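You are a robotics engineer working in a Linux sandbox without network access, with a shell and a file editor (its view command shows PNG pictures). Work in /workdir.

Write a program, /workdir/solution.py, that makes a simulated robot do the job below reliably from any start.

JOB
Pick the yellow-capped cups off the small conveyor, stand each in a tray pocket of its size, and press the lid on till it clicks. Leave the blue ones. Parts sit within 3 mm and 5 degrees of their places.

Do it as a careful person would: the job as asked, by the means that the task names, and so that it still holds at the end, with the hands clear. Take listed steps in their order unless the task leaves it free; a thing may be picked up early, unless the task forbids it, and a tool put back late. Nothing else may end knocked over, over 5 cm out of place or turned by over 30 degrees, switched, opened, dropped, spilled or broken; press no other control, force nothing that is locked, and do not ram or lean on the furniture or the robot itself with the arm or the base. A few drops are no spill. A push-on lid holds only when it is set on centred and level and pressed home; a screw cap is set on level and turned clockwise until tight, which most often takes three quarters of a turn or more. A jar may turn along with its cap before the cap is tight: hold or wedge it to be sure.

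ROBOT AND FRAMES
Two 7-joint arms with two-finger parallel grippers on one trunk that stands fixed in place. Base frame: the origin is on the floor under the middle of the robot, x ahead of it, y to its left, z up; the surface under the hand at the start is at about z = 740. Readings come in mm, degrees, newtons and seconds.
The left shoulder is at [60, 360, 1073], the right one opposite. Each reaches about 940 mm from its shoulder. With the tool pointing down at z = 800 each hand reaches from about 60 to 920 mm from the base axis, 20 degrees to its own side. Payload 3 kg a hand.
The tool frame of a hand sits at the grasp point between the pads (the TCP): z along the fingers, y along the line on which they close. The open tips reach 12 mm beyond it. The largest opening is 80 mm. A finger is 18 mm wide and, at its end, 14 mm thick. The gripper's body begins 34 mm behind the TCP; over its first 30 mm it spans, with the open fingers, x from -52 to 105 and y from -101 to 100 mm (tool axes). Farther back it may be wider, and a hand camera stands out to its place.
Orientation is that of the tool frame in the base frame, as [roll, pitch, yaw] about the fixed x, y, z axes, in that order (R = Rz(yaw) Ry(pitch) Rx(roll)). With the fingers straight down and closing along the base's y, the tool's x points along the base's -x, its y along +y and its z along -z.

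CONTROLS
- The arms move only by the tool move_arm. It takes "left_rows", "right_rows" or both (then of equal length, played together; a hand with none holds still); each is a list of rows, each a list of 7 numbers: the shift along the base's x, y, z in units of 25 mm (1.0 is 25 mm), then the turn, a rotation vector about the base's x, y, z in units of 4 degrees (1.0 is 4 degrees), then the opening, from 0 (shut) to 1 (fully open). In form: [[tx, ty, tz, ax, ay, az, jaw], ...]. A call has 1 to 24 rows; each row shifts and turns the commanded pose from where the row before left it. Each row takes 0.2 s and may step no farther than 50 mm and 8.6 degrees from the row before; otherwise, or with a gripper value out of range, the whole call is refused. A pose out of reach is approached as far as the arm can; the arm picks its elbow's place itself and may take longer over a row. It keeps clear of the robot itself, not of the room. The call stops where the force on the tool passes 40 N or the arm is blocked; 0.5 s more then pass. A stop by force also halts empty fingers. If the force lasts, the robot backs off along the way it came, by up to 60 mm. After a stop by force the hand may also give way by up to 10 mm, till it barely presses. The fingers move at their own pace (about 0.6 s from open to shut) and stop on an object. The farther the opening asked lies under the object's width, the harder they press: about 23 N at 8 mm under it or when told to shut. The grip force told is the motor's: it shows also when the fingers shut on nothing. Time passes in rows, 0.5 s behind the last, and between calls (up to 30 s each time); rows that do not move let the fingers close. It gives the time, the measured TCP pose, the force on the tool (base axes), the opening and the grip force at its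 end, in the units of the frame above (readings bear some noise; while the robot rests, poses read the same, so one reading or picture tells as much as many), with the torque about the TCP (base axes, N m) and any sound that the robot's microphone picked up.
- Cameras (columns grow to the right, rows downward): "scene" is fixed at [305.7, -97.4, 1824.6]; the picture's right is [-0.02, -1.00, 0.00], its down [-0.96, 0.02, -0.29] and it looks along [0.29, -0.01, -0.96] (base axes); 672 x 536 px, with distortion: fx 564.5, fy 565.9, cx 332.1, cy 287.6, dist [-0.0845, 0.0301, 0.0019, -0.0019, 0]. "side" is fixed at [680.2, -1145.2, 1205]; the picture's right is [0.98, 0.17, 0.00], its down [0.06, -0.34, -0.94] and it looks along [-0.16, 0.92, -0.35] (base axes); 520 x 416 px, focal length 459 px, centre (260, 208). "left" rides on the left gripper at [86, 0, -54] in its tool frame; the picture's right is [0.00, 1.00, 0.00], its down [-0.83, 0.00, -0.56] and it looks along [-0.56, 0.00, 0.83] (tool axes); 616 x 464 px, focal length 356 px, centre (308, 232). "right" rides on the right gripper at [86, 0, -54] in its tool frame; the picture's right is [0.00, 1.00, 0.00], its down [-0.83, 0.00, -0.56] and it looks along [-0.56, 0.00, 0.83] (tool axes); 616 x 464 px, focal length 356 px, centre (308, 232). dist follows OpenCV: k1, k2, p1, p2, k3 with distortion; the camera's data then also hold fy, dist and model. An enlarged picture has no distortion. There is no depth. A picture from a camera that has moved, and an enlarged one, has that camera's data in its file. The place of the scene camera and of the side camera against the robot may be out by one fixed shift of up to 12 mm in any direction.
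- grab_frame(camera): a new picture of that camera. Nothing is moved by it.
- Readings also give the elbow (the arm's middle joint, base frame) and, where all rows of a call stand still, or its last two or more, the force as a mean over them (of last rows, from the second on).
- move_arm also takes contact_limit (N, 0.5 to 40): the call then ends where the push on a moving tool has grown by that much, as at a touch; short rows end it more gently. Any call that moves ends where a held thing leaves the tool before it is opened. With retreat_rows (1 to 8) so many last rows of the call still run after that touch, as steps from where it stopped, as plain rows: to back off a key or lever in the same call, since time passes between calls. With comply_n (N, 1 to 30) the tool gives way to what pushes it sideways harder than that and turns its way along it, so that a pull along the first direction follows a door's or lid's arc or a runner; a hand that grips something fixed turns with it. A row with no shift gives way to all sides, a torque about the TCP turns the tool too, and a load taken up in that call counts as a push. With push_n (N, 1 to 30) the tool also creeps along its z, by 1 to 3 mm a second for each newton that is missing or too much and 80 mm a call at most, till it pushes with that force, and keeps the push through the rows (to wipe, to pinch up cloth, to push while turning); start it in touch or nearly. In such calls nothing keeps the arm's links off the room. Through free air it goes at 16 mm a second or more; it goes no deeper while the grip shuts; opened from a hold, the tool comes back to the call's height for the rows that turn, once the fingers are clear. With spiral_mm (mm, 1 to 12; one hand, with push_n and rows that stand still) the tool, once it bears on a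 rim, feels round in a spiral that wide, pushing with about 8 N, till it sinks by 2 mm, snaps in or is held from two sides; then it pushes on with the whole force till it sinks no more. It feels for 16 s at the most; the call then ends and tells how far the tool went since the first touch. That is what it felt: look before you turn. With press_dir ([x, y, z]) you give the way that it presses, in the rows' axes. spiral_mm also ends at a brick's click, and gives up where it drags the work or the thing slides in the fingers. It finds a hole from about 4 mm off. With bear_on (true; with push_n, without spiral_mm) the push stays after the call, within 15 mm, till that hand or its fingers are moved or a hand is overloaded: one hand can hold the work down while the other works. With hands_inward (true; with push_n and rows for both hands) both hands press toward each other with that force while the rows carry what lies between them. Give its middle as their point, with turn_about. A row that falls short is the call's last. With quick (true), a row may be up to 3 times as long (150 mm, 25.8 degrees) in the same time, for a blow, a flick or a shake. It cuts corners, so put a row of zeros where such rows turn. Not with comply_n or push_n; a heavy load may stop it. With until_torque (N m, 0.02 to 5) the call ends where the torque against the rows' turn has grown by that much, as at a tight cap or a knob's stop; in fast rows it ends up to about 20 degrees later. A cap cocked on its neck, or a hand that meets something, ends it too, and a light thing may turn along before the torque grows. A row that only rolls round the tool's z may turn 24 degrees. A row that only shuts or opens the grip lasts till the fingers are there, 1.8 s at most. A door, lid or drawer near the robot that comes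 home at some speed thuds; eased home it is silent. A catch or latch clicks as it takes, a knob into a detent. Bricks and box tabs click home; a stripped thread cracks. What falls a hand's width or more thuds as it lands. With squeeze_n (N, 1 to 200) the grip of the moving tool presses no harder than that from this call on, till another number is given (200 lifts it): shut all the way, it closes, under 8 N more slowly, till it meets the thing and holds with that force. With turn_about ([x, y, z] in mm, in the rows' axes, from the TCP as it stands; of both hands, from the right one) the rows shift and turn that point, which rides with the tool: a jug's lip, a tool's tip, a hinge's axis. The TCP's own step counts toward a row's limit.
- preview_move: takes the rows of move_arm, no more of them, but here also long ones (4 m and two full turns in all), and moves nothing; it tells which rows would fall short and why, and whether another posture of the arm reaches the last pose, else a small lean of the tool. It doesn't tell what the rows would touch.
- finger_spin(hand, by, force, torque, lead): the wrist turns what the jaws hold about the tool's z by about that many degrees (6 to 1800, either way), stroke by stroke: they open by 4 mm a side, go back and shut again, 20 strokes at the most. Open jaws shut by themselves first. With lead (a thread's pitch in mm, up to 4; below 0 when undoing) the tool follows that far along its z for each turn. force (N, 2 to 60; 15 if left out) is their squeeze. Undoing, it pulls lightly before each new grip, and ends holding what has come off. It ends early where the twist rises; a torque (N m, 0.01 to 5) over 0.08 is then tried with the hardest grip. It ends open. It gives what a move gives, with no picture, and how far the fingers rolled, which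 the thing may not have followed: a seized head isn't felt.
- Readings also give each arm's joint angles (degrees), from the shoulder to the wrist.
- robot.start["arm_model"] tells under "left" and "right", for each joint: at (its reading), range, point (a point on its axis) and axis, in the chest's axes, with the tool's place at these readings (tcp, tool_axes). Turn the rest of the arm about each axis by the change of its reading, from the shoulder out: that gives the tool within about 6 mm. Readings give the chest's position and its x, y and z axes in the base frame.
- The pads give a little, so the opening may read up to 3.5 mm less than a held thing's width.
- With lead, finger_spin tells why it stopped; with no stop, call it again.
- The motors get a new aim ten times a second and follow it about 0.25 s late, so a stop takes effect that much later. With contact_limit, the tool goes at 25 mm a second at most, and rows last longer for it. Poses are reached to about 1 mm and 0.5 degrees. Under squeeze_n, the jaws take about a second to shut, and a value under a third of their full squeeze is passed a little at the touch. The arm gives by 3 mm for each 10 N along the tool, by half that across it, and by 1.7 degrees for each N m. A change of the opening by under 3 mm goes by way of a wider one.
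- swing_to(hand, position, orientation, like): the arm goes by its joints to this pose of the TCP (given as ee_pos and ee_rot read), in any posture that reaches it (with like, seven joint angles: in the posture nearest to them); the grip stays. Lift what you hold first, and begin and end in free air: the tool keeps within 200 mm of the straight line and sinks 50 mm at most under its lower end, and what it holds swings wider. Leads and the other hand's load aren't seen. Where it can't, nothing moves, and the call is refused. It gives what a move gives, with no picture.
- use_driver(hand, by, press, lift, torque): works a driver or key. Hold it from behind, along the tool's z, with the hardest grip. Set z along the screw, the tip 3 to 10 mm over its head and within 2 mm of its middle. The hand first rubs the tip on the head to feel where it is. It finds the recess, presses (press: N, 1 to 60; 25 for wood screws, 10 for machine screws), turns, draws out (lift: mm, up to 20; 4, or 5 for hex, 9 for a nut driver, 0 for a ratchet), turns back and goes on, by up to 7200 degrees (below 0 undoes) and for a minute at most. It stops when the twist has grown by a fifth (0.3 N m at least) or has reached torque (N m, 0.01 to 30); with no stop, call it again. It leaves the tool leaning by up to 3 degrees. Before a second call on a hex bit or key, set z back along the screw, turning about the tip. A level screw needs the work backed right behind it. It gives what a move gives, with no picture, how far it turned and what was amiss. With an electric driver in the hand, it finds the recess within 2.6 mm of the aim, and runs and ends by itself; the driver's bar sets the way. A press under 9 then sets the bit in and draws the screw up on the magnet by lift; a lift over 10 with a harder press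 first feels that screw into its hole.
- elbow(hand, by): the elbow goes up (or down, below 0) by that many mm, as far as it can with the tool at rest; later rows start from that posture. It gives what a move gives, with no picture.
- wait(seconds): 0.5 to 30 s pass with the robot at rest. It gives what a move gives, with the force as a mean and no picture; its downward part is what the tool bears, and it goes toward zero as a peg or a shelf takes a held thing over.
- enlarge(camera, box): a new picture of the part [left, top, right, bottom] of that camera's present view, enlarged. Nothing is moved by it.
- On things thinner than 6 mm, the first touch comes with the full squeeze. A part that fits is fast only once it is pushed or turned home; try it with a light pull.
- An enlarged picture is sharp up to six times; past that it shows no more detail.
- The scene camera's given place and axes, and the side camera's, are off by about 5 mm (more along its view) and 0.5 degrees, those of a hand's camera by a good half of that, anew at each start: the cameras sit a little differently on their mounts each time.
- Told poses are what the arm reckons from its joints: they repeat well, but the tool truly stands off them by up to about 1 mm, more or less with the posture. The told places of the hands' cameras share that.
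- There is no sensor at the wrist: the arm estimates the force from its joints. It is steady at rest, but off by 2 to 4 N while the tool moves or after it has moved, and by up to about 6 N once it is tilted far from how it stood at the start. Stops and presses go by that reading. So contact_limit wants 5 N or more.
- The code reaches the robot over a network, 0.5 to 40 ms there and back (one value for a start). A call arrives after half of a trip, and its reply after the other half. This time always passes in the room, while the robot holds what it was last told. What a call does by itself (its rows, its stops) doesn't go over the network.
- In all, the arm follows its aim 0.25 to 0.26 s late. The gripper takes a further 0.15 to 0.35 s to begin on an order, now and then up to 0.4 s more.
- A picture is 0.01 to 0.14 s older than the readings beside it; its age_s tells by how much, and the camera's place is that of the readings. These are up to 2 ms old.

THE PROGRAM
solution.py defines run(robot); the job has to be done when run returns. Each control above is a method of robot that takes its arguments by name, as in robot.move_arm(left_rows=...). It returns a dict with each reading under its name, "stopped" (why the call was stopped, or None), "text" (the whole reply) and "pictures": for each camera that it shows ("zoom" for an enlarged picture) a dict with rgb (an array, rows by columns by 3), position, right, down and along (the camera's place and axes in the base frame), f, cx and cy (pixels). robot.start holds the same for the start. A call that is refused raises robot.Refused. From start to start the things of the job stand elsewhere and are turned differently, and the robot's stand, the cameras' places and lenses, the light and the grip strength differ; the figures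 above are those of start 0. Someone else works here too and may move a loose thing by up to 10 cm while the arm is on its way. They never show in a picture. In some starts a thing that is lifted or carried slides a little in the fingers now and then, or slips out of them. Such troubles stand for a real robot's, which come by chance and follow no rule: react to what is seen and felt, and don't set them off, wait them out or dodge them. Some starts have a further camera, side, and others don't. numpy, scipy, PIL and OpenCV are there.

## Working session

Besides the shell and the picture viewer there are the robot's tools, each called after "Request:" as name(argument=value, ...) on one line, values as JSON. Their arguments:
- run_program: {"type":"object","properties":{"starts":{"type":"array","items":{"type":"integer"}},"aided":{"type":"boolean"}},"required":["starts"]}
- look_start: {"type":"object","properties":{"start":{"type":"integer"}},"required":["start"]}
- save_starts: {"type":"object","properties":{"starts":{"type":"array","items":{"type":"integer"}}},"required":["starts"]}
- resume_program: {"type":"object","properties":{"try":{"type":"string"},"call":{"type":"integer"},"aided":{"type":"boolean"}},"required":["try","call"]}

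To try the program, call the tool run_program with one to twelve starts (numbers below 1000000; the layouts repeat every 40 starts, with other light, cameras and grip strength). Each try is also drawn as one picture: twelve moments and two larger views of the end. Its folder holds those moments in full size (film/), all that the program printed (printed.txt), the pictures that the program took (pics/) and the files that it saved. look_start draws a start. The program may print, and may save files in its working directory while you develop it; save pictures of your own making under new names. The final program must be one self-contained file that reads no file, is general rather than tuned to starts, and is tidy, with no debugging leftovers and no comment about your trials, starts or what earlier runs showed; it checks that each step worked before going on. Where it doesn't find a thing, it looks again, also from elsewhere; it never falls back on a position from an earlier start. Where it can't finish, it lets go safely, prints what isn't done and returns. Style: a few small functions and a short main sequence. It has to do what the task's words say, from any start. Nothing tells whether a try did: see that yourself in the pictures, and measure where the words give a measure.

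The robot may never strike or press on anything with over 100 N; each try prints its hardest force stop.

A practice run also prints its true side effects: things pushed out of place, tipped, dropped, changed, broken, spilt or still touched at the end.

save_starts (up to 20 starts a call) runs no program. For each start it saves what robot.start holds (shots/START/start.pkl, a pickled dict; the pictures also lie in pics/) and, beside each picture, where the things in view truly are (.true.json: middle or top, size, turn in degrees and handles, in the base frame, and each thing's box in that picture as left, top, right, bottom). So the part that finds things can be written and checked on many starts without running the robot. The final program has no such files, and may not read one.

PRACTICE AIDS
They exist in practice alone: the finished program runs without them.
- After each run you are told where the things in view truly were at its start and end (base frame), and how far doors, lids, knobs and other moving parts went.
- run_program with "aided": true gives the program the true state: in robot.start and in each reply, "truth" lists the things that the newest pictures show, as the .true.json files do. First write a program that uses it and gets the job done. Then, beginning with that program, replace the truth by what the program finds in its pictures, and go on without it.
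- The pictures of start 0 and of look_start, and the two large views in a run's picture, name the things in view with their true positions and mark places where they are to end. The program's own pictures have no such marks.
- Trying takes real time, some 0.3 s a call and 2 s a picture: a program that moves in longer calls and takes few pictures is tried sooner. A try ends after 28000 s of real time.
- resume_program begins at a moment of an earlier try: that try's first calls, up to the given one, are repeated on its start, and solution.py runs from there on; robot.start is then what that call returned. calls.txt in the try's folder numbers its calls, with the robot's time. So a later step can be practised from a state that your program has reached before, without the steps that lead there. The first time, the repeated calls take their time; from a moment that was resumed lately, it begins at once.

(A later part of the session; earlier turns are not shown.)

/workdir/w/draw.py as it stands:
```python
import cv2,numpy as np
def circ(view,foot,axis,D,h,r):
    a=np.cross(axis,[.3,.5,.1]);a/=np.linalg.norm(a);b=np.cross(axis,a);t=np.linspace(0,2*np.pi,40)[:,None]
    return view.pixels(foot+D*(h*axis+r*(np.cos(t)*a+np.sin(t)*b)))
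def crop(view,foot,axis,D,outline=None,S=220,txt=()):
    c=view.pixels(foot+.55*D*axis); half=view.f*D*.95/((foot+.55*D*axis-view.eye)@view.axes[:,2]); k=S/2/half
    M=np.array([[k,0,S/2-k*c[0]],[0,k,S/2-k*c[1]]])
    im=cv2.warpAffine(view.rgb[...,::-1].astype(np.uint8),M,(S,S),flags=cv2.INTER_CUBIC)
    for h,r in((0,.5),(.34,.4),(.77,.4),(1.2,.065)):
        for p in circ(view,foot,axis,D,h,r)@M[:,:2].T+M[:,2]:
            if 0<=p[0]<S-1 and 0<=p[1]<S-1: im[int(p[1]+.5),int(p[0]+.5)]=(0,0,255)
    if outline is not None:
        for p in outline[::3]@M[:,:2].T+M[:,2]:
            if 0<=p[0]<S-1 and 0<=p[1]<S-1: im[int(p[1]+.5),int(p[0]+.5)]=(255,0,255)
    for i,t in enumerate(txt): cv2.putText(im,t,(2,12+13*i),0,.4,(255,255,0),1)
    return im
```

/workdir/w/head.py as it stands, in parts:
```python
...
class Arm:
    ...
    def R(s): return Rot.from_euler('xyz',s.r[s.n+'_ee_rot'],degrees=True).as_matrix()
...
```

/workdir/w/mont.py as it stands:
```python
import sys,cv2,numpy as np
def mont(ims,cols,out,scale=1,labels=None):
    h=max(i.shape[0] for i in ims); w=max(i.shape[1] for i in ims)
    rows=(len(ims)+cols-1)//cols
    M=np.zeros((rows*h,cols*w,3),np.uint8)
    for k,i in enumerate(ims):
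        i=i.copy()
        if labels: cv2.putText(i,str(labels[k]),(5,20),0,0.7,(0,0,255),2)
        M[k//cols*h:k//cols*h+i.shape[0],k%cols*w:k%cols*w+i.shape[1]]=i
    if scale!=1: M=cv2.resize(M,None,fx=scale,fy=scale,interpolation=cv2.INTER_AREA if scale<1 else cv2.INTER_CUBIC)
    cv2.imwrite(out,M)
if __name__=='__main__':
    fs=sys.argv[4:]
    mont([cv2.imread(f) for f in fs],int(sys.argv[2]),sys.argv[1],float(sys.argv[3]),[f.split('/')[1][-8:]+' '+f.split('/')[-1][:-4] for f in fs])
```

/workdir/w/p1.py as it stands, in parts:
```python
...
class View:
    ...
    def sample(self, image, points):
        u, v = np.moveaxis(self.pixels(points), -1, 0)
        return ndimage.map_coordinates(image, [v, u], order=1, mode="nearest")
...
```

View /workdir/w/m1.png

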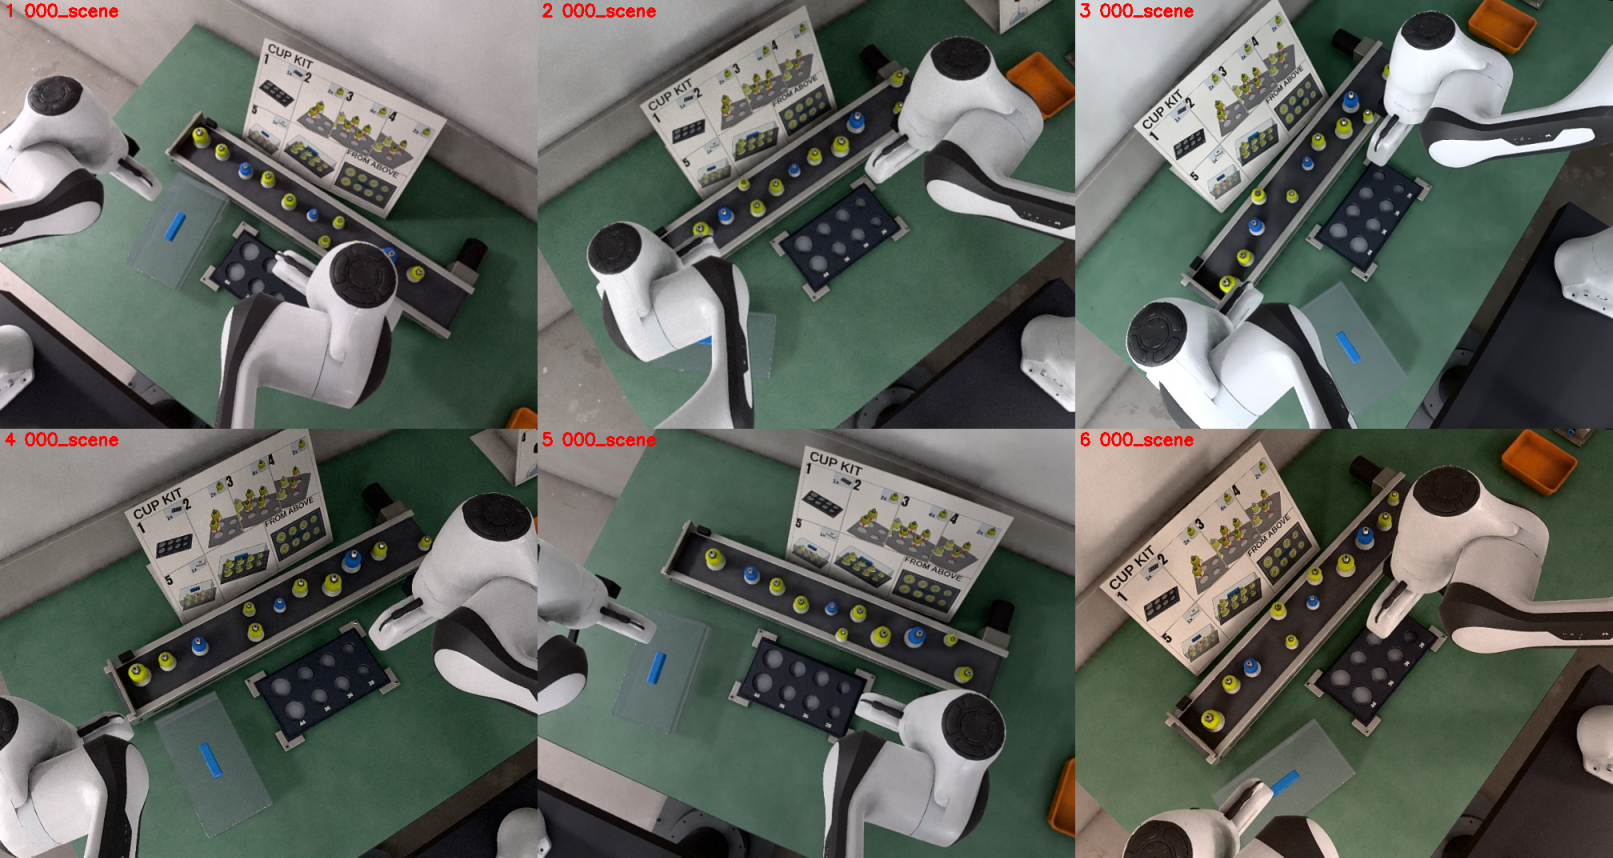

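```bash
cd /workdir; python3 -c "
import pickle,numpy as np,json,glob
np.set_printoptions(precision=0,suppress=True,linewidth=200)
for s in range(30):
    r=pickle.load(open(f'shots/{s}/start.pkl','rb'))
    T={}
    for f in glob.glob(f'shots/{s}/pics/*.true.json'):
        for t in json.load(open(f))['things']: T[(t['name'],tuple(t['centre']))]=t
    tray=[t for t in T.values() if 'pocket tray' in t['name']]
    tc=np.array(tray[0]['centre']) if tray else np.array([615,-220,749])
    cups=sorted([t for t in T.values() if 'capped' in t['name']],key=lambda t:-t['centre'][1])
    print(s,np.array(r['left_ee_pos']),round(r['left_ee_rot'][2]),np.array(r['right_ee_pos']),round(r['right_ee_rot'][2]),tc[:2],' '.join('%s%d,%d%s'%(t['name'][0].upper() if 'yell' in t['name'] else t['name'][0],t['centre'][0]-tc[0]-180,t['centre'][1]-tc[1],'/%d'%t['tilt'] if t.get('tilt') else '') for t in cups))
print(r.keys())
print(r['arm_model']['right'])
"
```

```text
0 [ 477.  191. 1071.] 180 [ 340. -673. 1059.] 180 [ 615 -220] L-18,349 M-3,275 M-10,76 S-90,61/97 M14,-55 L-16,-120 S3,-337 M56,-371
1 [550. 268. 998.] 180 [ 560. -185. 1050.] 180 [565. -70.] L13,342 M11,276 m4,200 M16,142 M-3,69 s2,5 S-37,-52 S21,-55 L-16,-120 l12,-190 M16,-265
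2 [ 626.  234. 1015.] 180 [ 550. -233. 1093.] -180 [ 565. -120.] L2,264 m4,200 M-25,130 S42,122/8 M-8,65 s2,5 M1,-55 L-16,-120 l12,-190 S-19,-304 M46,-352/9
3 [ 602.  244. 1003.] -180 [ 570. -256. 1007.] 180 [ 565. -170.] L-33,339/5 M-21,271 m4,200 M43,139/8 S-18,93 s2,5 M14,-55 L-16,-120 S-45,-182/10 l12,-190 M-17,-324
4 [595. 296. 995.] -180 [ 504. -274. 1075.] 180 [ 565. -170.] L10,337 M8,275 m4,200 M-28,82 S27,67 s2,5 M14,-55 L-16,-120 l12,-190 M4,-262 S-30,-368
5 [ 573.  224. 1021.] -180 [ 598. -325. 1026.] -180 [ 615. -120.] L6,292 m4,200 M1,137 M-16,71 s2,5 S-44,-39/10 M14,-55 L-16,-120 l12,-190 S37,-266/7 M-24,-318
6 [ 530.  273. 1032.] -180 [ 546. -195. 1068.] -180 [ 565. -170.] L-11,333 M13,253 m4,200 S-23,103 M44,69/8 s2,5 M38,-45/6 L2,-109 l12,-190 M5,-256 S29,-322
7 [526. 263. 995.] -180 [ 530. -224. 1088.] -180 [ 565. -120.] L22,330 M12,265 m4,200 M15,135 S-38,72/7 M21,64 s2,5 M18,-55 L-16,-120 l12,-190 S-26,-364
8 [ 601.  196. 1016.] -180 [ 542. -199. 1052.] -180 [ 565. -170.] L-24,346 M9,274 m4,200 M-5,63 s2,5 S-46,-44/11 M14,-55 L-16,-120 l12,-190 M-13,-312 S45,-339/10
9 [ 603.  280. 1030.] 180 [ 593. -233. 1061.] -180 [ 565. -170.] L-12,332 M8,265 m4,200 S-26,139 M27,81 s2,5 M14,-55 L-16,-120 l12,-190 M-9,-262 S-42,-360/8
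10 [ 621.  322. 1050.] 180 [ 372. -642. 1014.] 180 [ 615 -220] L-66,378 M-49,312 S6,274 m-46,250 M-14,116/6 M-54,-3 L-66,-70 M-20,-222 S-80,-234
11 [ 520.  174. 1017.] -180 [ 345. -668. 1063.] 180 [ 615 -220] L8,349 M-8,284 m4,200 M-3,138 S1,66 M14,-55 L-16,-120 S52,-318 M-33,-339
12 [ 555.  139. 1058.] 180 [ 554. -340. 1059.] -180 [ 565. -220.] L-12,337 M11,276 m4,200 S27,70 s2,5 M-46,-11/9 M14,-55 L20,-119 l12,-190 M-9,-284 S83,-357
13 [637. 204. 999.] 180 [ 562. -288. 1092.] 180 [ 615. -220.] L0,344 M-22,270 m4,200 M-3,136 S-5,58 s2,5 M14,-55 L-16,-120 l12,-190 S18,-297 M-7,-358
14 [ 486.  248. 1064.] 180 [ 614. -219.  990.] 180 [565. -70.] L11,342 M4,270 m4,200 M25,140 S-27,64 s2,5 M27,-47 L10,-117 l12,-190 M-45,-275/8 S16,-308
15 [636. 226. 995.] 180 [ 542. -328. 1060.] -180 [ 565. -170.] L24,282 M-40,273/7 m4,200 M-5,114 S14,56 s2,5 M3,-55 L-16,-120 l12,-190 M37,-289/6 S-20,-338
16 [ 541.  131. 1049.] 180 [ 561. -333. 1089.] -180 [ 615. -220.] L-18,348 M-10,264 m4,200 M21,79 s2,5 S-53,-2 M14,-55 L-16,-120 l12,-190 M-9,-285 S28,-341
17 [ 561.  199. 1079.] 180 [ 621. -197. 1010.] 180 [ 565. -170.] L4,320 M-23,262 m4,200 M0,137 M25,77 S-31,66 s2,5 L19,-90 l12,-190 S-41,-262/8 M19,-270
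18 [ 526.  230. 1004.] 180 [ 591. -303.  983.] -180 [ 615. -220.] M-45,356/8 L26,339 m4,200 M-12,140 S2,72 s2,5 M9,-75 l12,-190 M-25,-258 L23,-338 S-42,-341/8
19 [ 526.  156. 1011.] 180 [ 508. -258. 1081.] 180 [ 565. -170.] L23,344 M41,269/7 M-21,261 m4,200 S-32,82 s2,5 M14,-55 L-16,-120 l12,-190 M89,-371 S16,-462/97
20 [ 590.  103. 1046.] 180 [ 483. -370.  998.] -180 [ 565. -270.] L-31,316/4 M36,282/6 m4,200 M-14,136 S-23,74 s2,5 M8,-52 L10,-115 l12,-190 M-20,-270 S-40,-362/8
21 [ 558.  386. 1039.] -180 [ 595. -209. 1043.] -180 [ 565. -120.] L15,326 M-63,289 S12,254 m4,200 M22,143 s2,5 M16,-54 L-13,-121 l12,-190 M29,-285 S29,-383/9
22 [ 620.  243. 1049.] 180 [ 542. -215. 1088.] -180 [ 565. -170.] L-1,335 M-7,260 m4,200 M-9,145 S12,66 s2,5 M14,-55 L-16,-120 l12,-190 M4,-316 S-33,-374
23 [ 540.  158. 1052.] 180 [ 515. -374. 1086.] 180 [ 565. -270.] L24,351 M21,284 m4,200 M-16,137 S-15,80 s2,5 M14,-55 L-16,-120 l12,-190 M10,-281 S43,-351/9
24 [ 493.  238. 1004.] 180 [ 376. -636. 1009.] 180 [ 615 -220] L-1,428 M24,358 m4,300 M10,237 S-23,159 S-31,53 L27,29 M-36,-19/6 M2,-205
25 [550. 350. 986.] -180 [ 602. -121. 1006.] 180 [565. -70.] M-44,314/8 L22,274 m4,200 M-9,105 S-44,32/10 s2,5 M6,-55 L-16,-120 l12,-190 M4,-284 S-17,-379
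26 [608. 319. 999.] 180 [ 587. -298.  987.] 180 [ 565. -170.] L-35,344/5 M-16,269 m4,200 S5,143 M7,58 s2,5 M15,-74 l12,-190 M-13,-277 L-20,-353 S39,-353/7
27 [ 571.  238. 1001.] 180 [ 348. -665. 1072.] -180 [ 615 -220] L10,389 M4,315 m4,250 M-2,180 S-9,116 L-17,-40 M29,-232 S12,-291 M75,-317/8
28 [ 582.  123. 1082.] 180 [ 520. -295. 1019.] 180 [ 565. -220.] L16,352 M-4,279 m4,200 M6,99 s2,5 M21,-60 S-42,-75/8 L28,-124 l12,-190 M-27,-265 S-13,-319
29 [ 616.  185. 1053.] -180 [ 361. -653. 1013.] 180 [ 615 -220] L19,386 M-19,310 M39,306/6 m4,250 S-39,113/7 L-8,-10 M39,-78/6 M-4,-251 S-6,-314
dict_keys(['stopped', 'text', 'time', 'left_ee_pos', 'left_ee_rot', 'left_wrist_force', 'left_wrist_torque', 'left_opening', 'left_grasp_force', 'left_joint angles', 'left_elbow', 'right_ee_pos', 'right_ee_rot', 'right_wrist_force', 'right_wrist_torque', 'right_opening', 'right_grasp_force', 'right_joint angles', 'right_elbow', 'chest position', 'chest axes', 'pictures', 'arm_model'])
{'at': [-44.81, -17.76, 0.6, 146.96, 0.21, 50.8, -44.38], 'range': [[-164.0, 164.0], [-99.0, 99.0], [-164.0, 164.0], [6.0, 174.0], [-164.0, 164.0], [-33.0, 179.0], [-209.0, 119.0]], 'point': [[60.0, -360.0, 0.0], [60.0, -360.0, 0.0], [-8.4, -292.1, 300.9], [48.0, -346.8, 326.1], [298.1, -591.2, 147.3], [298.1, -591.2, 147.3], [361.0, -652.8, 40.3]], 'axis': [[0.0, 0.0, 1.0], [0.7048, 0.7094, 0.0], [-0.2163, 0.2149, 0.9524], [0.6976, 0.7164, -0.0032], [0.5537, -0.542, -0.6321], [0.6993, 0.7148, -0.0004], [-0.0003, -0.0003, -1.0]], 'slides': [False, False, False, False, False, False, False], 'tcp': [361.0, -652.8, -59.7], 'tool_axes': [[-1.0, -0.0001, 0.0003], [-0.0001, 1.0, -0.0003], [-0.0003, -0.0003, -1.0]]}
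```

```bash
cd /workdir; cat w/showlog.py; python3 -c "
import pickle
for r in ('005','006'):
    L=pickle.load(open(f'runs/{r}_start0/log.pkl','rb')); print([(i,l['tag']) for i,l in enumerate(L)])
"; python3 w/showlog.py runs/005_start0 'held|at' 3 0.9
```

```text
import sys,pickle,cv2,re
sys.path.insert(0,'/workdir/w')
from mont import mont
L=pickle.load(open(sys.argv[1]+'/log.pkl','rb'))
L=[(i,l) for i,l in enumerate(L) if re.search(sys.argv[2],l['tag'])]
mont([l['pic']['rgb'][...,::-1] for i,l in L],int(sys.argv[3]),'/workdir/w/m1.png',float(sys.argv[4]) if len(sys.argv)>4 else 1,[f"{i} {l['tag']}" for i,l in L])
[(0, 'full'), (1, 'handx'), (2, 'fingx'), (3, 'handy'), (4, 'fingy'), (5, 'full'), (6, 'above53'), (7, 'abovez53'), (8, 'at53'), (9, 'held53'), (10, 'cup53'), (11, 'above33'), (12, 'abovez33'), (13, 'at33'), (14, 'held33'), (15, 'cup33'), (16, 'above43'), (17, 'abovez43'), (18, 'at43'), (19, 'held43'), (20, 'cup43')]
[(0, 'tray0'), (1, 'tray-60'), (2, 'tray0'), (3, 'tray90'), (4, 'tray180'), (5, 'tray90'), (6, 'tray0'), (7, 'endR'), (8, 'endR'), (9, 'endL'), (10, 'endL'), (11, 'endL'), (12, 'lid'), (13, 'lid'), (14, 'scene'), (15, 'lidabove'), (16, 'lidat'), (17, 'lidheld'), (18, 'lidover'), (19, 'lidside'), (20, 'lidside'), (21, 'lidside'), (22, 'lidside'), (23, 'lidside'), (24, 'lidon')]
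```

View /workdir/w/m1.png

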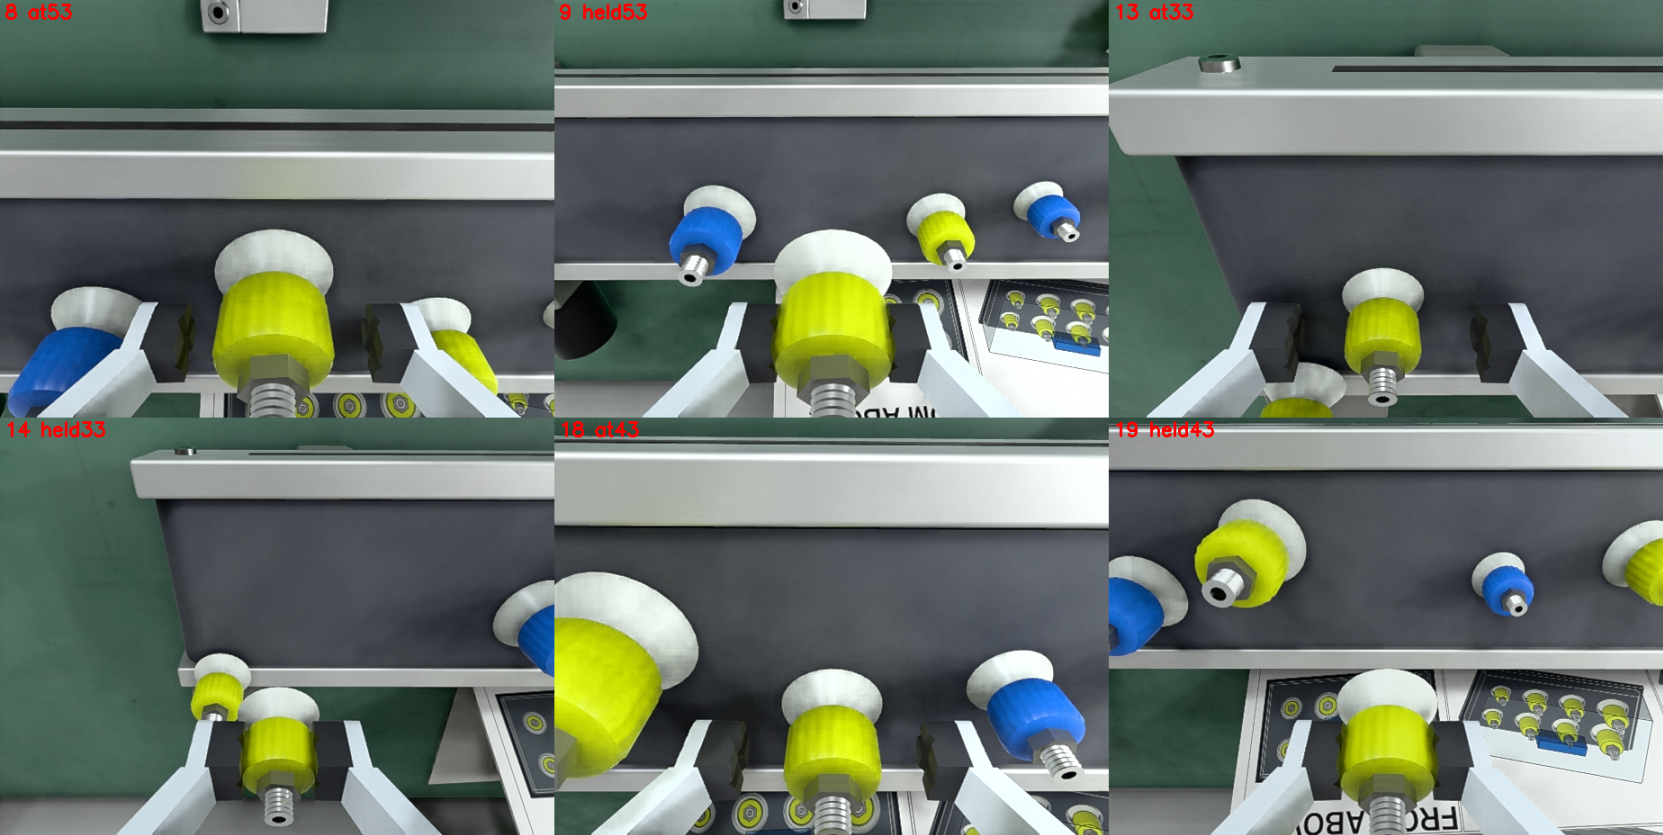

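```bash
cd /workdir; cat > w/t.py <<'E'
import sys,pickle,time; sys.path.insert(0,'w')
from p1 import *
from draw import crop
from mont import mont
np.set_printoptions(precision=2,suppress=True,linewidth=160)
L=pickle.load(open('runs/005_start0/log.pkl','rb'))
M=np.array([-1.3,-2.9,-0.29,-0.4,0.05,0.19])
def grid(*half,n=9): return np.stack(np.meshgrid(*[np.linspace(-h,h,n) for h in half],indexing='ij'),-1).reshape(-1,len(half))
def held(view,p,R,D,guess,rims):
    r,g,b=cv2.split(cv2.GaussianBlur(view.rgb,(0,0),.8))
    tint=np.log((np.minimum(r,g)+15)/(b+15)); tint=np.clip(np.minimum(r,g)-b,0,None)/100; white=b/100
    best=np.array(guess,float)
    for span,n,gap in((10,21,1.2),(2,13,.6),(.7,9,.4)):
        c=best+grid(span,span,3*span,n=n)
        t=np.radians(c[:,2]); axis=np.c_[np.sin(t),0*t,-np.cos(t)]; ex=np.c_[np.cos(t),0*t,np.sin(t)]
        mid=np.c_[c[:,0],0*t,c[:,1]]
        sc=[]
        for im,h,r,a0,a1 in rims:
            a=np.radians(np.linspace(a0,a1,8)); a=np.r_[a,-a][:,None]
            rad=np.cos(a)*ex[:,None]+np.sin(a)*[0,1,0]
            v=[view.sample((white,tint)[im],p+((mid+(h-.55)*D*axis)[:,None]+(r*D+s)*rad)@R.T) for s in(-gap,gap)]
            sc.append(np.mean(np.clip(v[0]-v[1],0,None),1))
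        sc=np.array(sc); k=np.argmax(np.log(sc+.1).sum(0)); best=c[k]
    return mid[k]-.55*D*axis[k],axis[k],best[2],sc[:,k]
ims=[]
for rims in ([(0,.02,.5,5,115),(1,.32,.385,4,60),(1,.79,.385,100,135)],[(0,.0,.5,5,115),(1,.32,.39,4,60),(1,.78,.39,100,135)],[(0,.0,.5,5,115),(1,.31,.39,4,60),(1,.8,.39,100,135)]):
  ims=[]
  for i,D in((8,44),(9,44),(13,28),(14,28),(18,36),(19,36)):
    l=L[i]; v=View(l['pic'],30,M); p=np.array(l['r']['right_ee_pos']); R=Rotation.from_euler('xyz',l['r']['right_ee_rot'],degrees=True).as_matrix()
    t0=time.time(); f,a,t,sc=held(v,p,R,D,[0,6,0],rims)
    tr=min((t for t in l['truth']),key=lambda t:np.linalg.norm(t['centre']-p))
    print(l['tag'],f,round(t,1),sc,'foot',p+R@f,tr['centre'],tr['foot_top_z'][0],round(time.time()-t0,2))
    ims.append(crop(v,p+R@f,R@a,D,None,400))
mont(ims,3,'w/m1.png')
E
python3 w/t.py
```

```text
at53 [-5.88  0.   38.54] -1.5 [0.25 0.22 0.12] foot [ 785.08 -338.93  794.56] [779.0, -340.0, 828.0] 802.0 0.17
held53 [ 2.4   0.   30.67] -2.5 [0.84 0.8  0.25] foot [ 775.8  -340.84  880.73] [778.0, -340.0, 907.0] 880.0 0.16
at33 [ 5.28  0.   20.76] -14.1 [0.4  0.33 0.11] foot [ 793.03 -556.79  801.11] [798.0, -557.0, 819.0] 802.0 0.13
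held33 [ 3.68  0.   18.54] -2.5 [0.71 0.74 0.23] foot [ 793.89 -557.27  883.76] [797.0, -556.0, 899.0] 882.0 0.17
at43 [ 1.54  0.   24.94] -2.5 [0.77 0.64 0.31] foot [ 806.96 -275.58  802.26] [809.0, -275.0, 823.0] 802.0 0.17
held43 [ 3.06  0.   24.25] -3.5 [0.68 0.69 0.21] foot [ 805.98 -275.94  882.54] [809.0, -275.0, 903.0] 882.0 0.17
at53 [-6.35  0.   38.38] 0.0 [0.33 0.19 0.14] foot [ 785.55 -338.93  794.73] [779.0, -340.0, 828.0] 802.0 0.18
held53 [ 1.44  0.   30.69] -1.0 [0.93 0.79 0.26] foot [ 776.76 -340.84  880.71] [778.0, -340.0, 907.0] 880.0 0.18
at33 [-5.59  0.   26.08] -1.0 [0.34 0.29 0.2 ] foot [ 803.93 -556.76  795.85] [798.0, -557.0, 819.0] 802.0 0.18
held33 [ 2.57  0.   18.89] -1.5 [0.74 0.8  0.23] foot [ 795.   -557.27  883.42] [797.0, -556.0, 899.0] 882.0 0.17
at43 [ 0.51  0.   25.13] -1.5 [0.8  0.71 0.31] foot [ 807.99 -275.57  802.07] [809.0, -275.0, 823.0] 802.0 0.16
held43 [ 1.01  0.   24.8 ] -1.0 [0.61 0.75 0.23] foot [ 808.03 -275.94  882.  ] [809.0, -275.0, 903.0] 882.0 0.16
at53 [-7.29  0.   38.77] 5.1 [0.47 0.09 0.18] foot [ 786.49 -338.93  794.33] [779.0, -340.0, 828.0] 802.0 0.17
held53 [ 1.13  0.   31.82] -3.5 [0.76 0.75 0.24] foot [ 777.07 -340.84  879.58] [778.0, -340.0, 907.0] 880.0 0.14
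at33 [-5.55  0.   26.41] -3.0 [0.32 0.28 0.18] foot [ 803.89 -556.76  795.52] [798.0, -557.0, 819.0] 802.0 0.15
held33 [ 1.96  0.   19.86] -3.5 [0.72 0.73 0.23] foot [ 795.6  -557.27  882.44] [797.0, -556.0, 899.0] 882.0 0.17
at43 [ 0.37  0.   26.07] -4.5 [0.69 0.66 0.29] foot [ 808.13 -275.57  801.13] [809.0, -275.0, 823.0] 802.0 0.18
held43 [ 1.39  0.   25.72] -5.0 [0.56 0.69 0.22] foot [ 807.65 -275.94  881.07] [809.0, -275.0, 903.0] 882.0 0.16
```

View /workdir/w/m1.png

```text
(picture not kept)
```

```bash
cd /workdir; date; df -h . | tail -1; ls runs/006_start0 runs/006_start0/pics | head -20; cat > w/sol.py <<'E'
"""Packs the yellow-capped cups from the conveyor into the tray and presses the lid on.

Lengths are in mm and angles in degrees. All places come from the hand cameras;
the constants describe only the shapes of the parts and of the gripper.
"""
from dataclasses import dataclass
from itertools import product
from typing import NamedTuple

import cv2
import numpy as np
from numpy.linalg import norm
from scipy import ndimage
from scipy.optimize import least_squares
from scipy.spatial.transform import Rotation

AHEAD, LEFT, UP = np.eye(3)
TABLE = 740.0
POCKET_FLOOR, TRAY_TOP, BELT, RAIL = TABLE + 10, TABLE + 18, TABLE + 62, TABLE + 65
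TRAVEL, LID_TRAVEL = TABLE + 160, TABLE + 210

# A cup's size is its skirt's diameter. Its outline is given as (height, radius) in sizes.
SIZES = (44, 36, 28)
CAP = ((0.31, 0.37), (0.34, 0.40), (0.77, 0.40), (0.80, 0.38), (0.84, 0.20))
CUP = ((0.0, 0.50), (0.80, 0.40), (1.0, 0.22), (1.2, 0.14))
CAP_MIDDLE, LYING_TILT = 0.55, 97

# Parts of the fixtures: x, y, half length in x and y, rounding, height over the table, brightness.
POCKETS = [(x, y, size) for y, size in ((88, 44), (26, 36), (-32, 36), (-88, 28)) for x in (34, -26)]
LABELS = np.array([(-58, y, TRAY_TOP - TABLE) for y in (88.2, 26, -32, -88)])
TRAY = ([(0, 0, 74, 132, 0, 18, -0.8)]
        + [(x, y, 0, 0, size / 2, 10, 0) for x, y, size in POCKETS]
        + [(x, y, 3, 6, 0, 18, 0.8) for x, y, _ in LABELS])
CONVEYOR = [(0, 0, 65, 400, 0, 65, 1), (0, 0, 50, 400, 0, 62, 0),  # frame, belt
            (0, 379, 65, 6, 0, 96, 1), (57, 349, 8, 16, 0, 86, -1),  # end stop, sensor
            (82, -363, 18, 29, 0, 62, 0.7), (132, -363, 33, 25, 0, 62, -1)]  # gearbox, motor
LEAFLET = [(280 + step, 0, 200, 230, 0, 14 + 1.4 * step, 1) for step in range(30, 190, 10)]
LID = [(0, 0, 129, 71, 0, 64, 0), (0, 0, 35, 9, 0, 86, 0)]
HANDLE, HANDLE_ROUNDING, HANDLE_HEIGHT, LID_SEAT = np.array([35, 9, 11.3]), 3.5, 74.7, 6

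# How far the hand can lean over a flat surface; a positive lean brings the camera down.
LEAN_RANGE = (-55, 30)
CAMERA, CAMERA_AXIS = np.array([86, 0, -54]), np.array([-0.56, 0, 0.83])


class Setback(Exception):
    """A step did not work."""


# ---------------------------------------------------------------- geometry

def unit(vectors):
    return vectors / (norm(vectors, axis=-1, keepdims=True) + 1e-12)


def turn(vector):
    return Rotation.from_rotvec(vector, degrees=True).as_matrix()


def turn_vector(axes):
    return Rotation.from_matrix(axes).as_rotvec(degrees=True)


def bearing(vector):
    return np.degrees(np.arctan2(vector[1], vector[0]))


def wrap(angle):
    return (angle + 180) % 360 - 180


def grid(*ticks):
    return np.stack(np.meshgrid(*ticks, indexing="ij"), axis=-1).squeeze()


def hand_axes(yaw, lean=0):
    return turn(UP * yaw) @ turn(LEFT * (180 - lean))


def cone(axis, spread, count):
    """Evenly spread directions within an angle of the axis."""
    k = np.arange(count)
    z = 1 - (1 - np.cos(np.radians(spread))) * k / count
    ring = np.sqrt(1 - z * z) * np.exp(2.39996j * k)
    return Rotation.align_vectors([axis], [UP])[0].apply(np.c_[ring.real, ring.imag, z])


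class Pose(NamedTuple):
    position: np.ndarray
    axes: np.ndarray = np.eye(3)

    def place(self, local):
        return self.position + np.asarray(local) @ self.axes.T

    def local(self, points):
        return (points - self.position) @ self.axes

    def shifted(self, shift):
        return Pose(self.position + shift, self.axes)

    def raised_to(self, height):
        return self.shifted(UP * max(height - self.position[2], 0))

    @property
    def yaw(self):
        return bearing(self.axes[:, 0])


class Block(NamedTuple):
    """A solid that reaches down from a rounded rectangle."""
    top: Pose
    half: tuple
    rounding: float

    def gap(self, points):
        local = self.top.local(points)
        beside = norm(np.maximum(abs(local[..., :2]) - self.half, 0), axis=-1) - self.rounding
        return np.maximum(beside, local[..., 2])


def blocks(pose, parts):
    return [Block(Pose(pose.place([x, y, height]), pose.axes), half, rounding)
            for x, y, *half, rounding, height, _ in parts]


def rest_height(tilt):
    """Height of the cap's middle over the lowest point of a tilted cup of size 1."""
    return max((CAP_MIDDLE - h) * np.cos(np.radians(tilt)) + r * np.sin(np.radians(tilt)) for h, r in CUP)


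@dataclass(eq=False)
class Cup:
    colour: str
    size: int
    middle: np.ndarray
    axis: np.ndarray
    seen_in: "View"
    tries: int = 0

    @property
    def tilt(self):
        return np.degrees(np.arccos(self.axis[2]))

    def at(self, height):
        return self.middle + (height - CAP_MIDDLE) * self.size * self.axis


class Hold(NamedTuple):
    """How a cup sits in the hand: the cap's middle in the tool frame, and the hand's lean against it."""
    size: int
    middle: np.ndarray
    lean: float


# ---------------------------------------------------------------- seeing

class View:
    """A hand camera's picture, with the camera's place corrected by its mounting error."""

    def __init__(self, picture, opening, mount):
        self.rgb = picture["rgb"].astype(np.float32)
        self.white = np.log(cv2.GaussianBlur(self.rgb, (0, 0), 0.8).min(axis=2) + 15)
        self.f, self.centre = picture["f"], np.array([picture["cx"], picture["cy"]]) - 0.5
        self.told = Pose(picture["position"], np.column_stack([picture[k] for k in ("right", "down", "along")]))
        self.opening = opening
        self.remount(mount)

    def remount(self, mount):
        self.eye, self.axes = self.told.place(mount[:3]), self.told.axes @ turn(mount[3:])
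        return self

    def pixels(self, points):
        local = (points - self.eye) @ self.axes
        return self.centre + self.f * local[..., :2] / np.maximum(local[..., 2:], 1)

    def rays(self, pixels):
        return unit((pixels - self.centre) / self.f @ self.axes[:, :2].T + self.axes[:, 2])

    def sample(self, image, points):
        return ndimage.map_coordinates(image, np.moveaxis(self.pixels(points), -1, 0)[::-1], order=1, mode="nearest")

    def shows(self, pixels):
        """Which pixels lie in the picture and clear of the fingers."""
        x, y = np.moveaxis((pixels - self.centre) / self.f, -1, 0)
        inside = np.all((pixels > 2) & (pixels < np.array(self.rgb.shape[1::-1]) - 3), axis=-1)
        return inside & ~((y > 0.24) & (abs(x) > self.opening / 210 - 0.06))

    def outlines(self, colour):
        """Outlines of the yellow or blue patches, traced at half of their contrast."""
        r, g, b = cv2.split(cv2.GaussianBlur(cv2.resize(self.rgb, None, fx=2, fy=2), (0, 0), 1.2))
        tint = np.minimum(r, g) - b - abs(r - g) / 2 if colour == "yellow" else b - r - np.maximum(g - b, 0)
        core = cv2.morphologyEx(np.uint8(tint > 0.42 * np.maximum(g, b) + 15), cv2.MORPH_OPEN, np.ones((3, 3)))
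        near, wide = np.ones((11, 11)), np.ones((81, 81))
        mask = cv2.dilate(core, near) & (tint > cv2.dilate(tint, near) / 2) & (tint > cv2.dilate(tint, wide) / 4)
        found, _ = cv2.findContours(mask, cv2.RETR_EXTERNAL, cv2.CHAIN_APPROX_NONE)
        return [contour[:, 0] / 2 - 0.25 for contour in found if cv2.contourArea(contour) > 300]

    def tangent_planes(self, outline):
        """Outward normals of up to 60 planes through the eye that touch an outline where it is not hidden."""
        rays = self.rays(outline)
        middle = unit(rays.mean(axis=0))
        ways = turn(np.outer(range(0, 360, 6), middle)) @ unit(np.cross(self.axes[:, 1], middle))
        spread = rays @ ways.T / (rays @ middle)[:, None] + 0.4 / self.f
        return unit(ways - np.outer(spread.max(axis=0), middle))[self.shows(outline[spread.argmax(axis=0)])]

    def lacks(self, point, radius, outlines):
        """Whether a place is in view with none of the outlines near it."""
        pixel, reach = self.pixels(point), radius * self.f / max((point - self.eye) @ self.axes[:, 2], 1)
        return self.shows(pixel) and all(norm(outline - pixel, axis=1).min() > reach for outline in outlines)


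def find_fixture(views, parts, name):
    """Matches a fixture's pattern of light and dark against the views, merged into a plan of the table."""
    step, middle = 3, np.array([600, 0, TABLE + parts[0][5]])
    ticks = np.arange(-900, 901, step)
    points = middle + grid(ticks, ticks, 0)
    weights = [view.shows(view.pixels(points)) * unit(view.eye - points)[..., 2] ** 6 + 1e-9 for view in views]
    shades = [np.where(w > 1e-9, v.sample(v.white, points), np.median(v.white)) for v, w in zip(views, weights)]
    plan = np.average(shades, axis=0, weights=weights).astype(np.float32)
    patch = grid(*[step * np.arange(-(half // step) - 8, half // step + 9) for half in parts[0][2:4]], 0)
    pattern = np.zeros(patch.shape[:2], np.float32)
    for block, part in zip(blocks(Pose(0 * UP), parts), parts):
        pattern[block.gap(patch) <= 0] = part[-1]

    def match(yaw):
        spin = cv2.getRotationMatrix2D((len(ticks) // 2,) * 2, -yaw, 1)
        scores = cv2.matchTemplate(cv2.warpAffine(plan, spin, plan.shape), pattern, cv2.TM_CCOEFF_NORMED)
        row, column = np.unravel_index(scores.argmax(), scores.shape)
        return scores.max(), yaw, np.array([ticks[row], ticks[column], -parts[0][5]]) - patch[0, 0]

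    _, yaw, _ = max(map(match, range(0, 360, 3)))
    score, yaw, place = max(map(match, yaw + np.linspace(-2, 2, 17)))
    if score < 0.4:
        raise Setback(f"the {name} was not found")
    return Pose(middle + turn(UP * yaw) @ place, turn(UP * yaw))


def find_labels(view, tray):
    """Pixels of the four size labels of a tray that lies near the given pose."""
    def window(length, width):
        return grid(np.arange(-length, length + 0.1, 0.5), np.arange(-width, width + 0.1, 0.5), 0) @ tray.axes.T

    shifts, labels = window(20, 20), tray.place(LABELS)[:, None, None]
    shade = view.sample(view.white, labels + shifts)
    spots = (ndimage.gaussian_filter(shade, (0, 4, 7)) - ndimage.gaussian_filter(shade, (0, 10, 18))).min(axis=0)
    points = labels + shifts.reshape(-1, 3)[spots.argmax()] + window(6, 11)
    if spots.max() < 0.15 or not view.shows(view.pixels(points)).all():
        raise Setback("the tray is not where it was seen")
    shade = view.sample(view.rgb.mean(axis=2), points)
    shade -= np.percentile(shade, 30, axis=(1, 2), keepdims=True)
    ink = np.maximum(shade / shade.max(axis=(1, 2), keepdims=True) - 0.2, 0)[..., None]
    return view.pixels((points * ink).sum(axis=(1, 2)) / ink.sum(axis=(1, 2)))


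def fit_tray(views, tray, mount, slack):
    """The tray's pose and the camera's mounting error, which may change by about slack mm, from the labels."""
    seen = [find_labels(view, tray) for view in views]

    def unpack(x):
        return Pose(tray.position + [x[0], x[1], 0], turn(UP * x[2]) @ tray.axes), mount + slack * x[3:]

    def misses(x):
        pose, trial = unpack(x)
        errors = [view.remount(trial).pixels(pose.place(LABELS)) - pixels for view, pixels in zip(views, seen)]
        return np.r_[np.ravel(errors), 0.4 * x[3:6], 4 * x[6:]]

    return unpack(least_squares(misses, np.zeros(9), loss="soft_l1").x)


def fit_cup(view, planes):
    """Axis, and cap's middle seen from the eye, of the cup of size 1 whose cap touches the planes; and its misfit.

    The white skirt and the dark bore of the stem tell which way round it is.
    """
    def contrast(light, dark):
        return view.sample(view.white, view.eye + 36 * light) - view.sample(view.white, view.eye + 36 * dark)

    axis, weight = UP, np.ones(len(planes))
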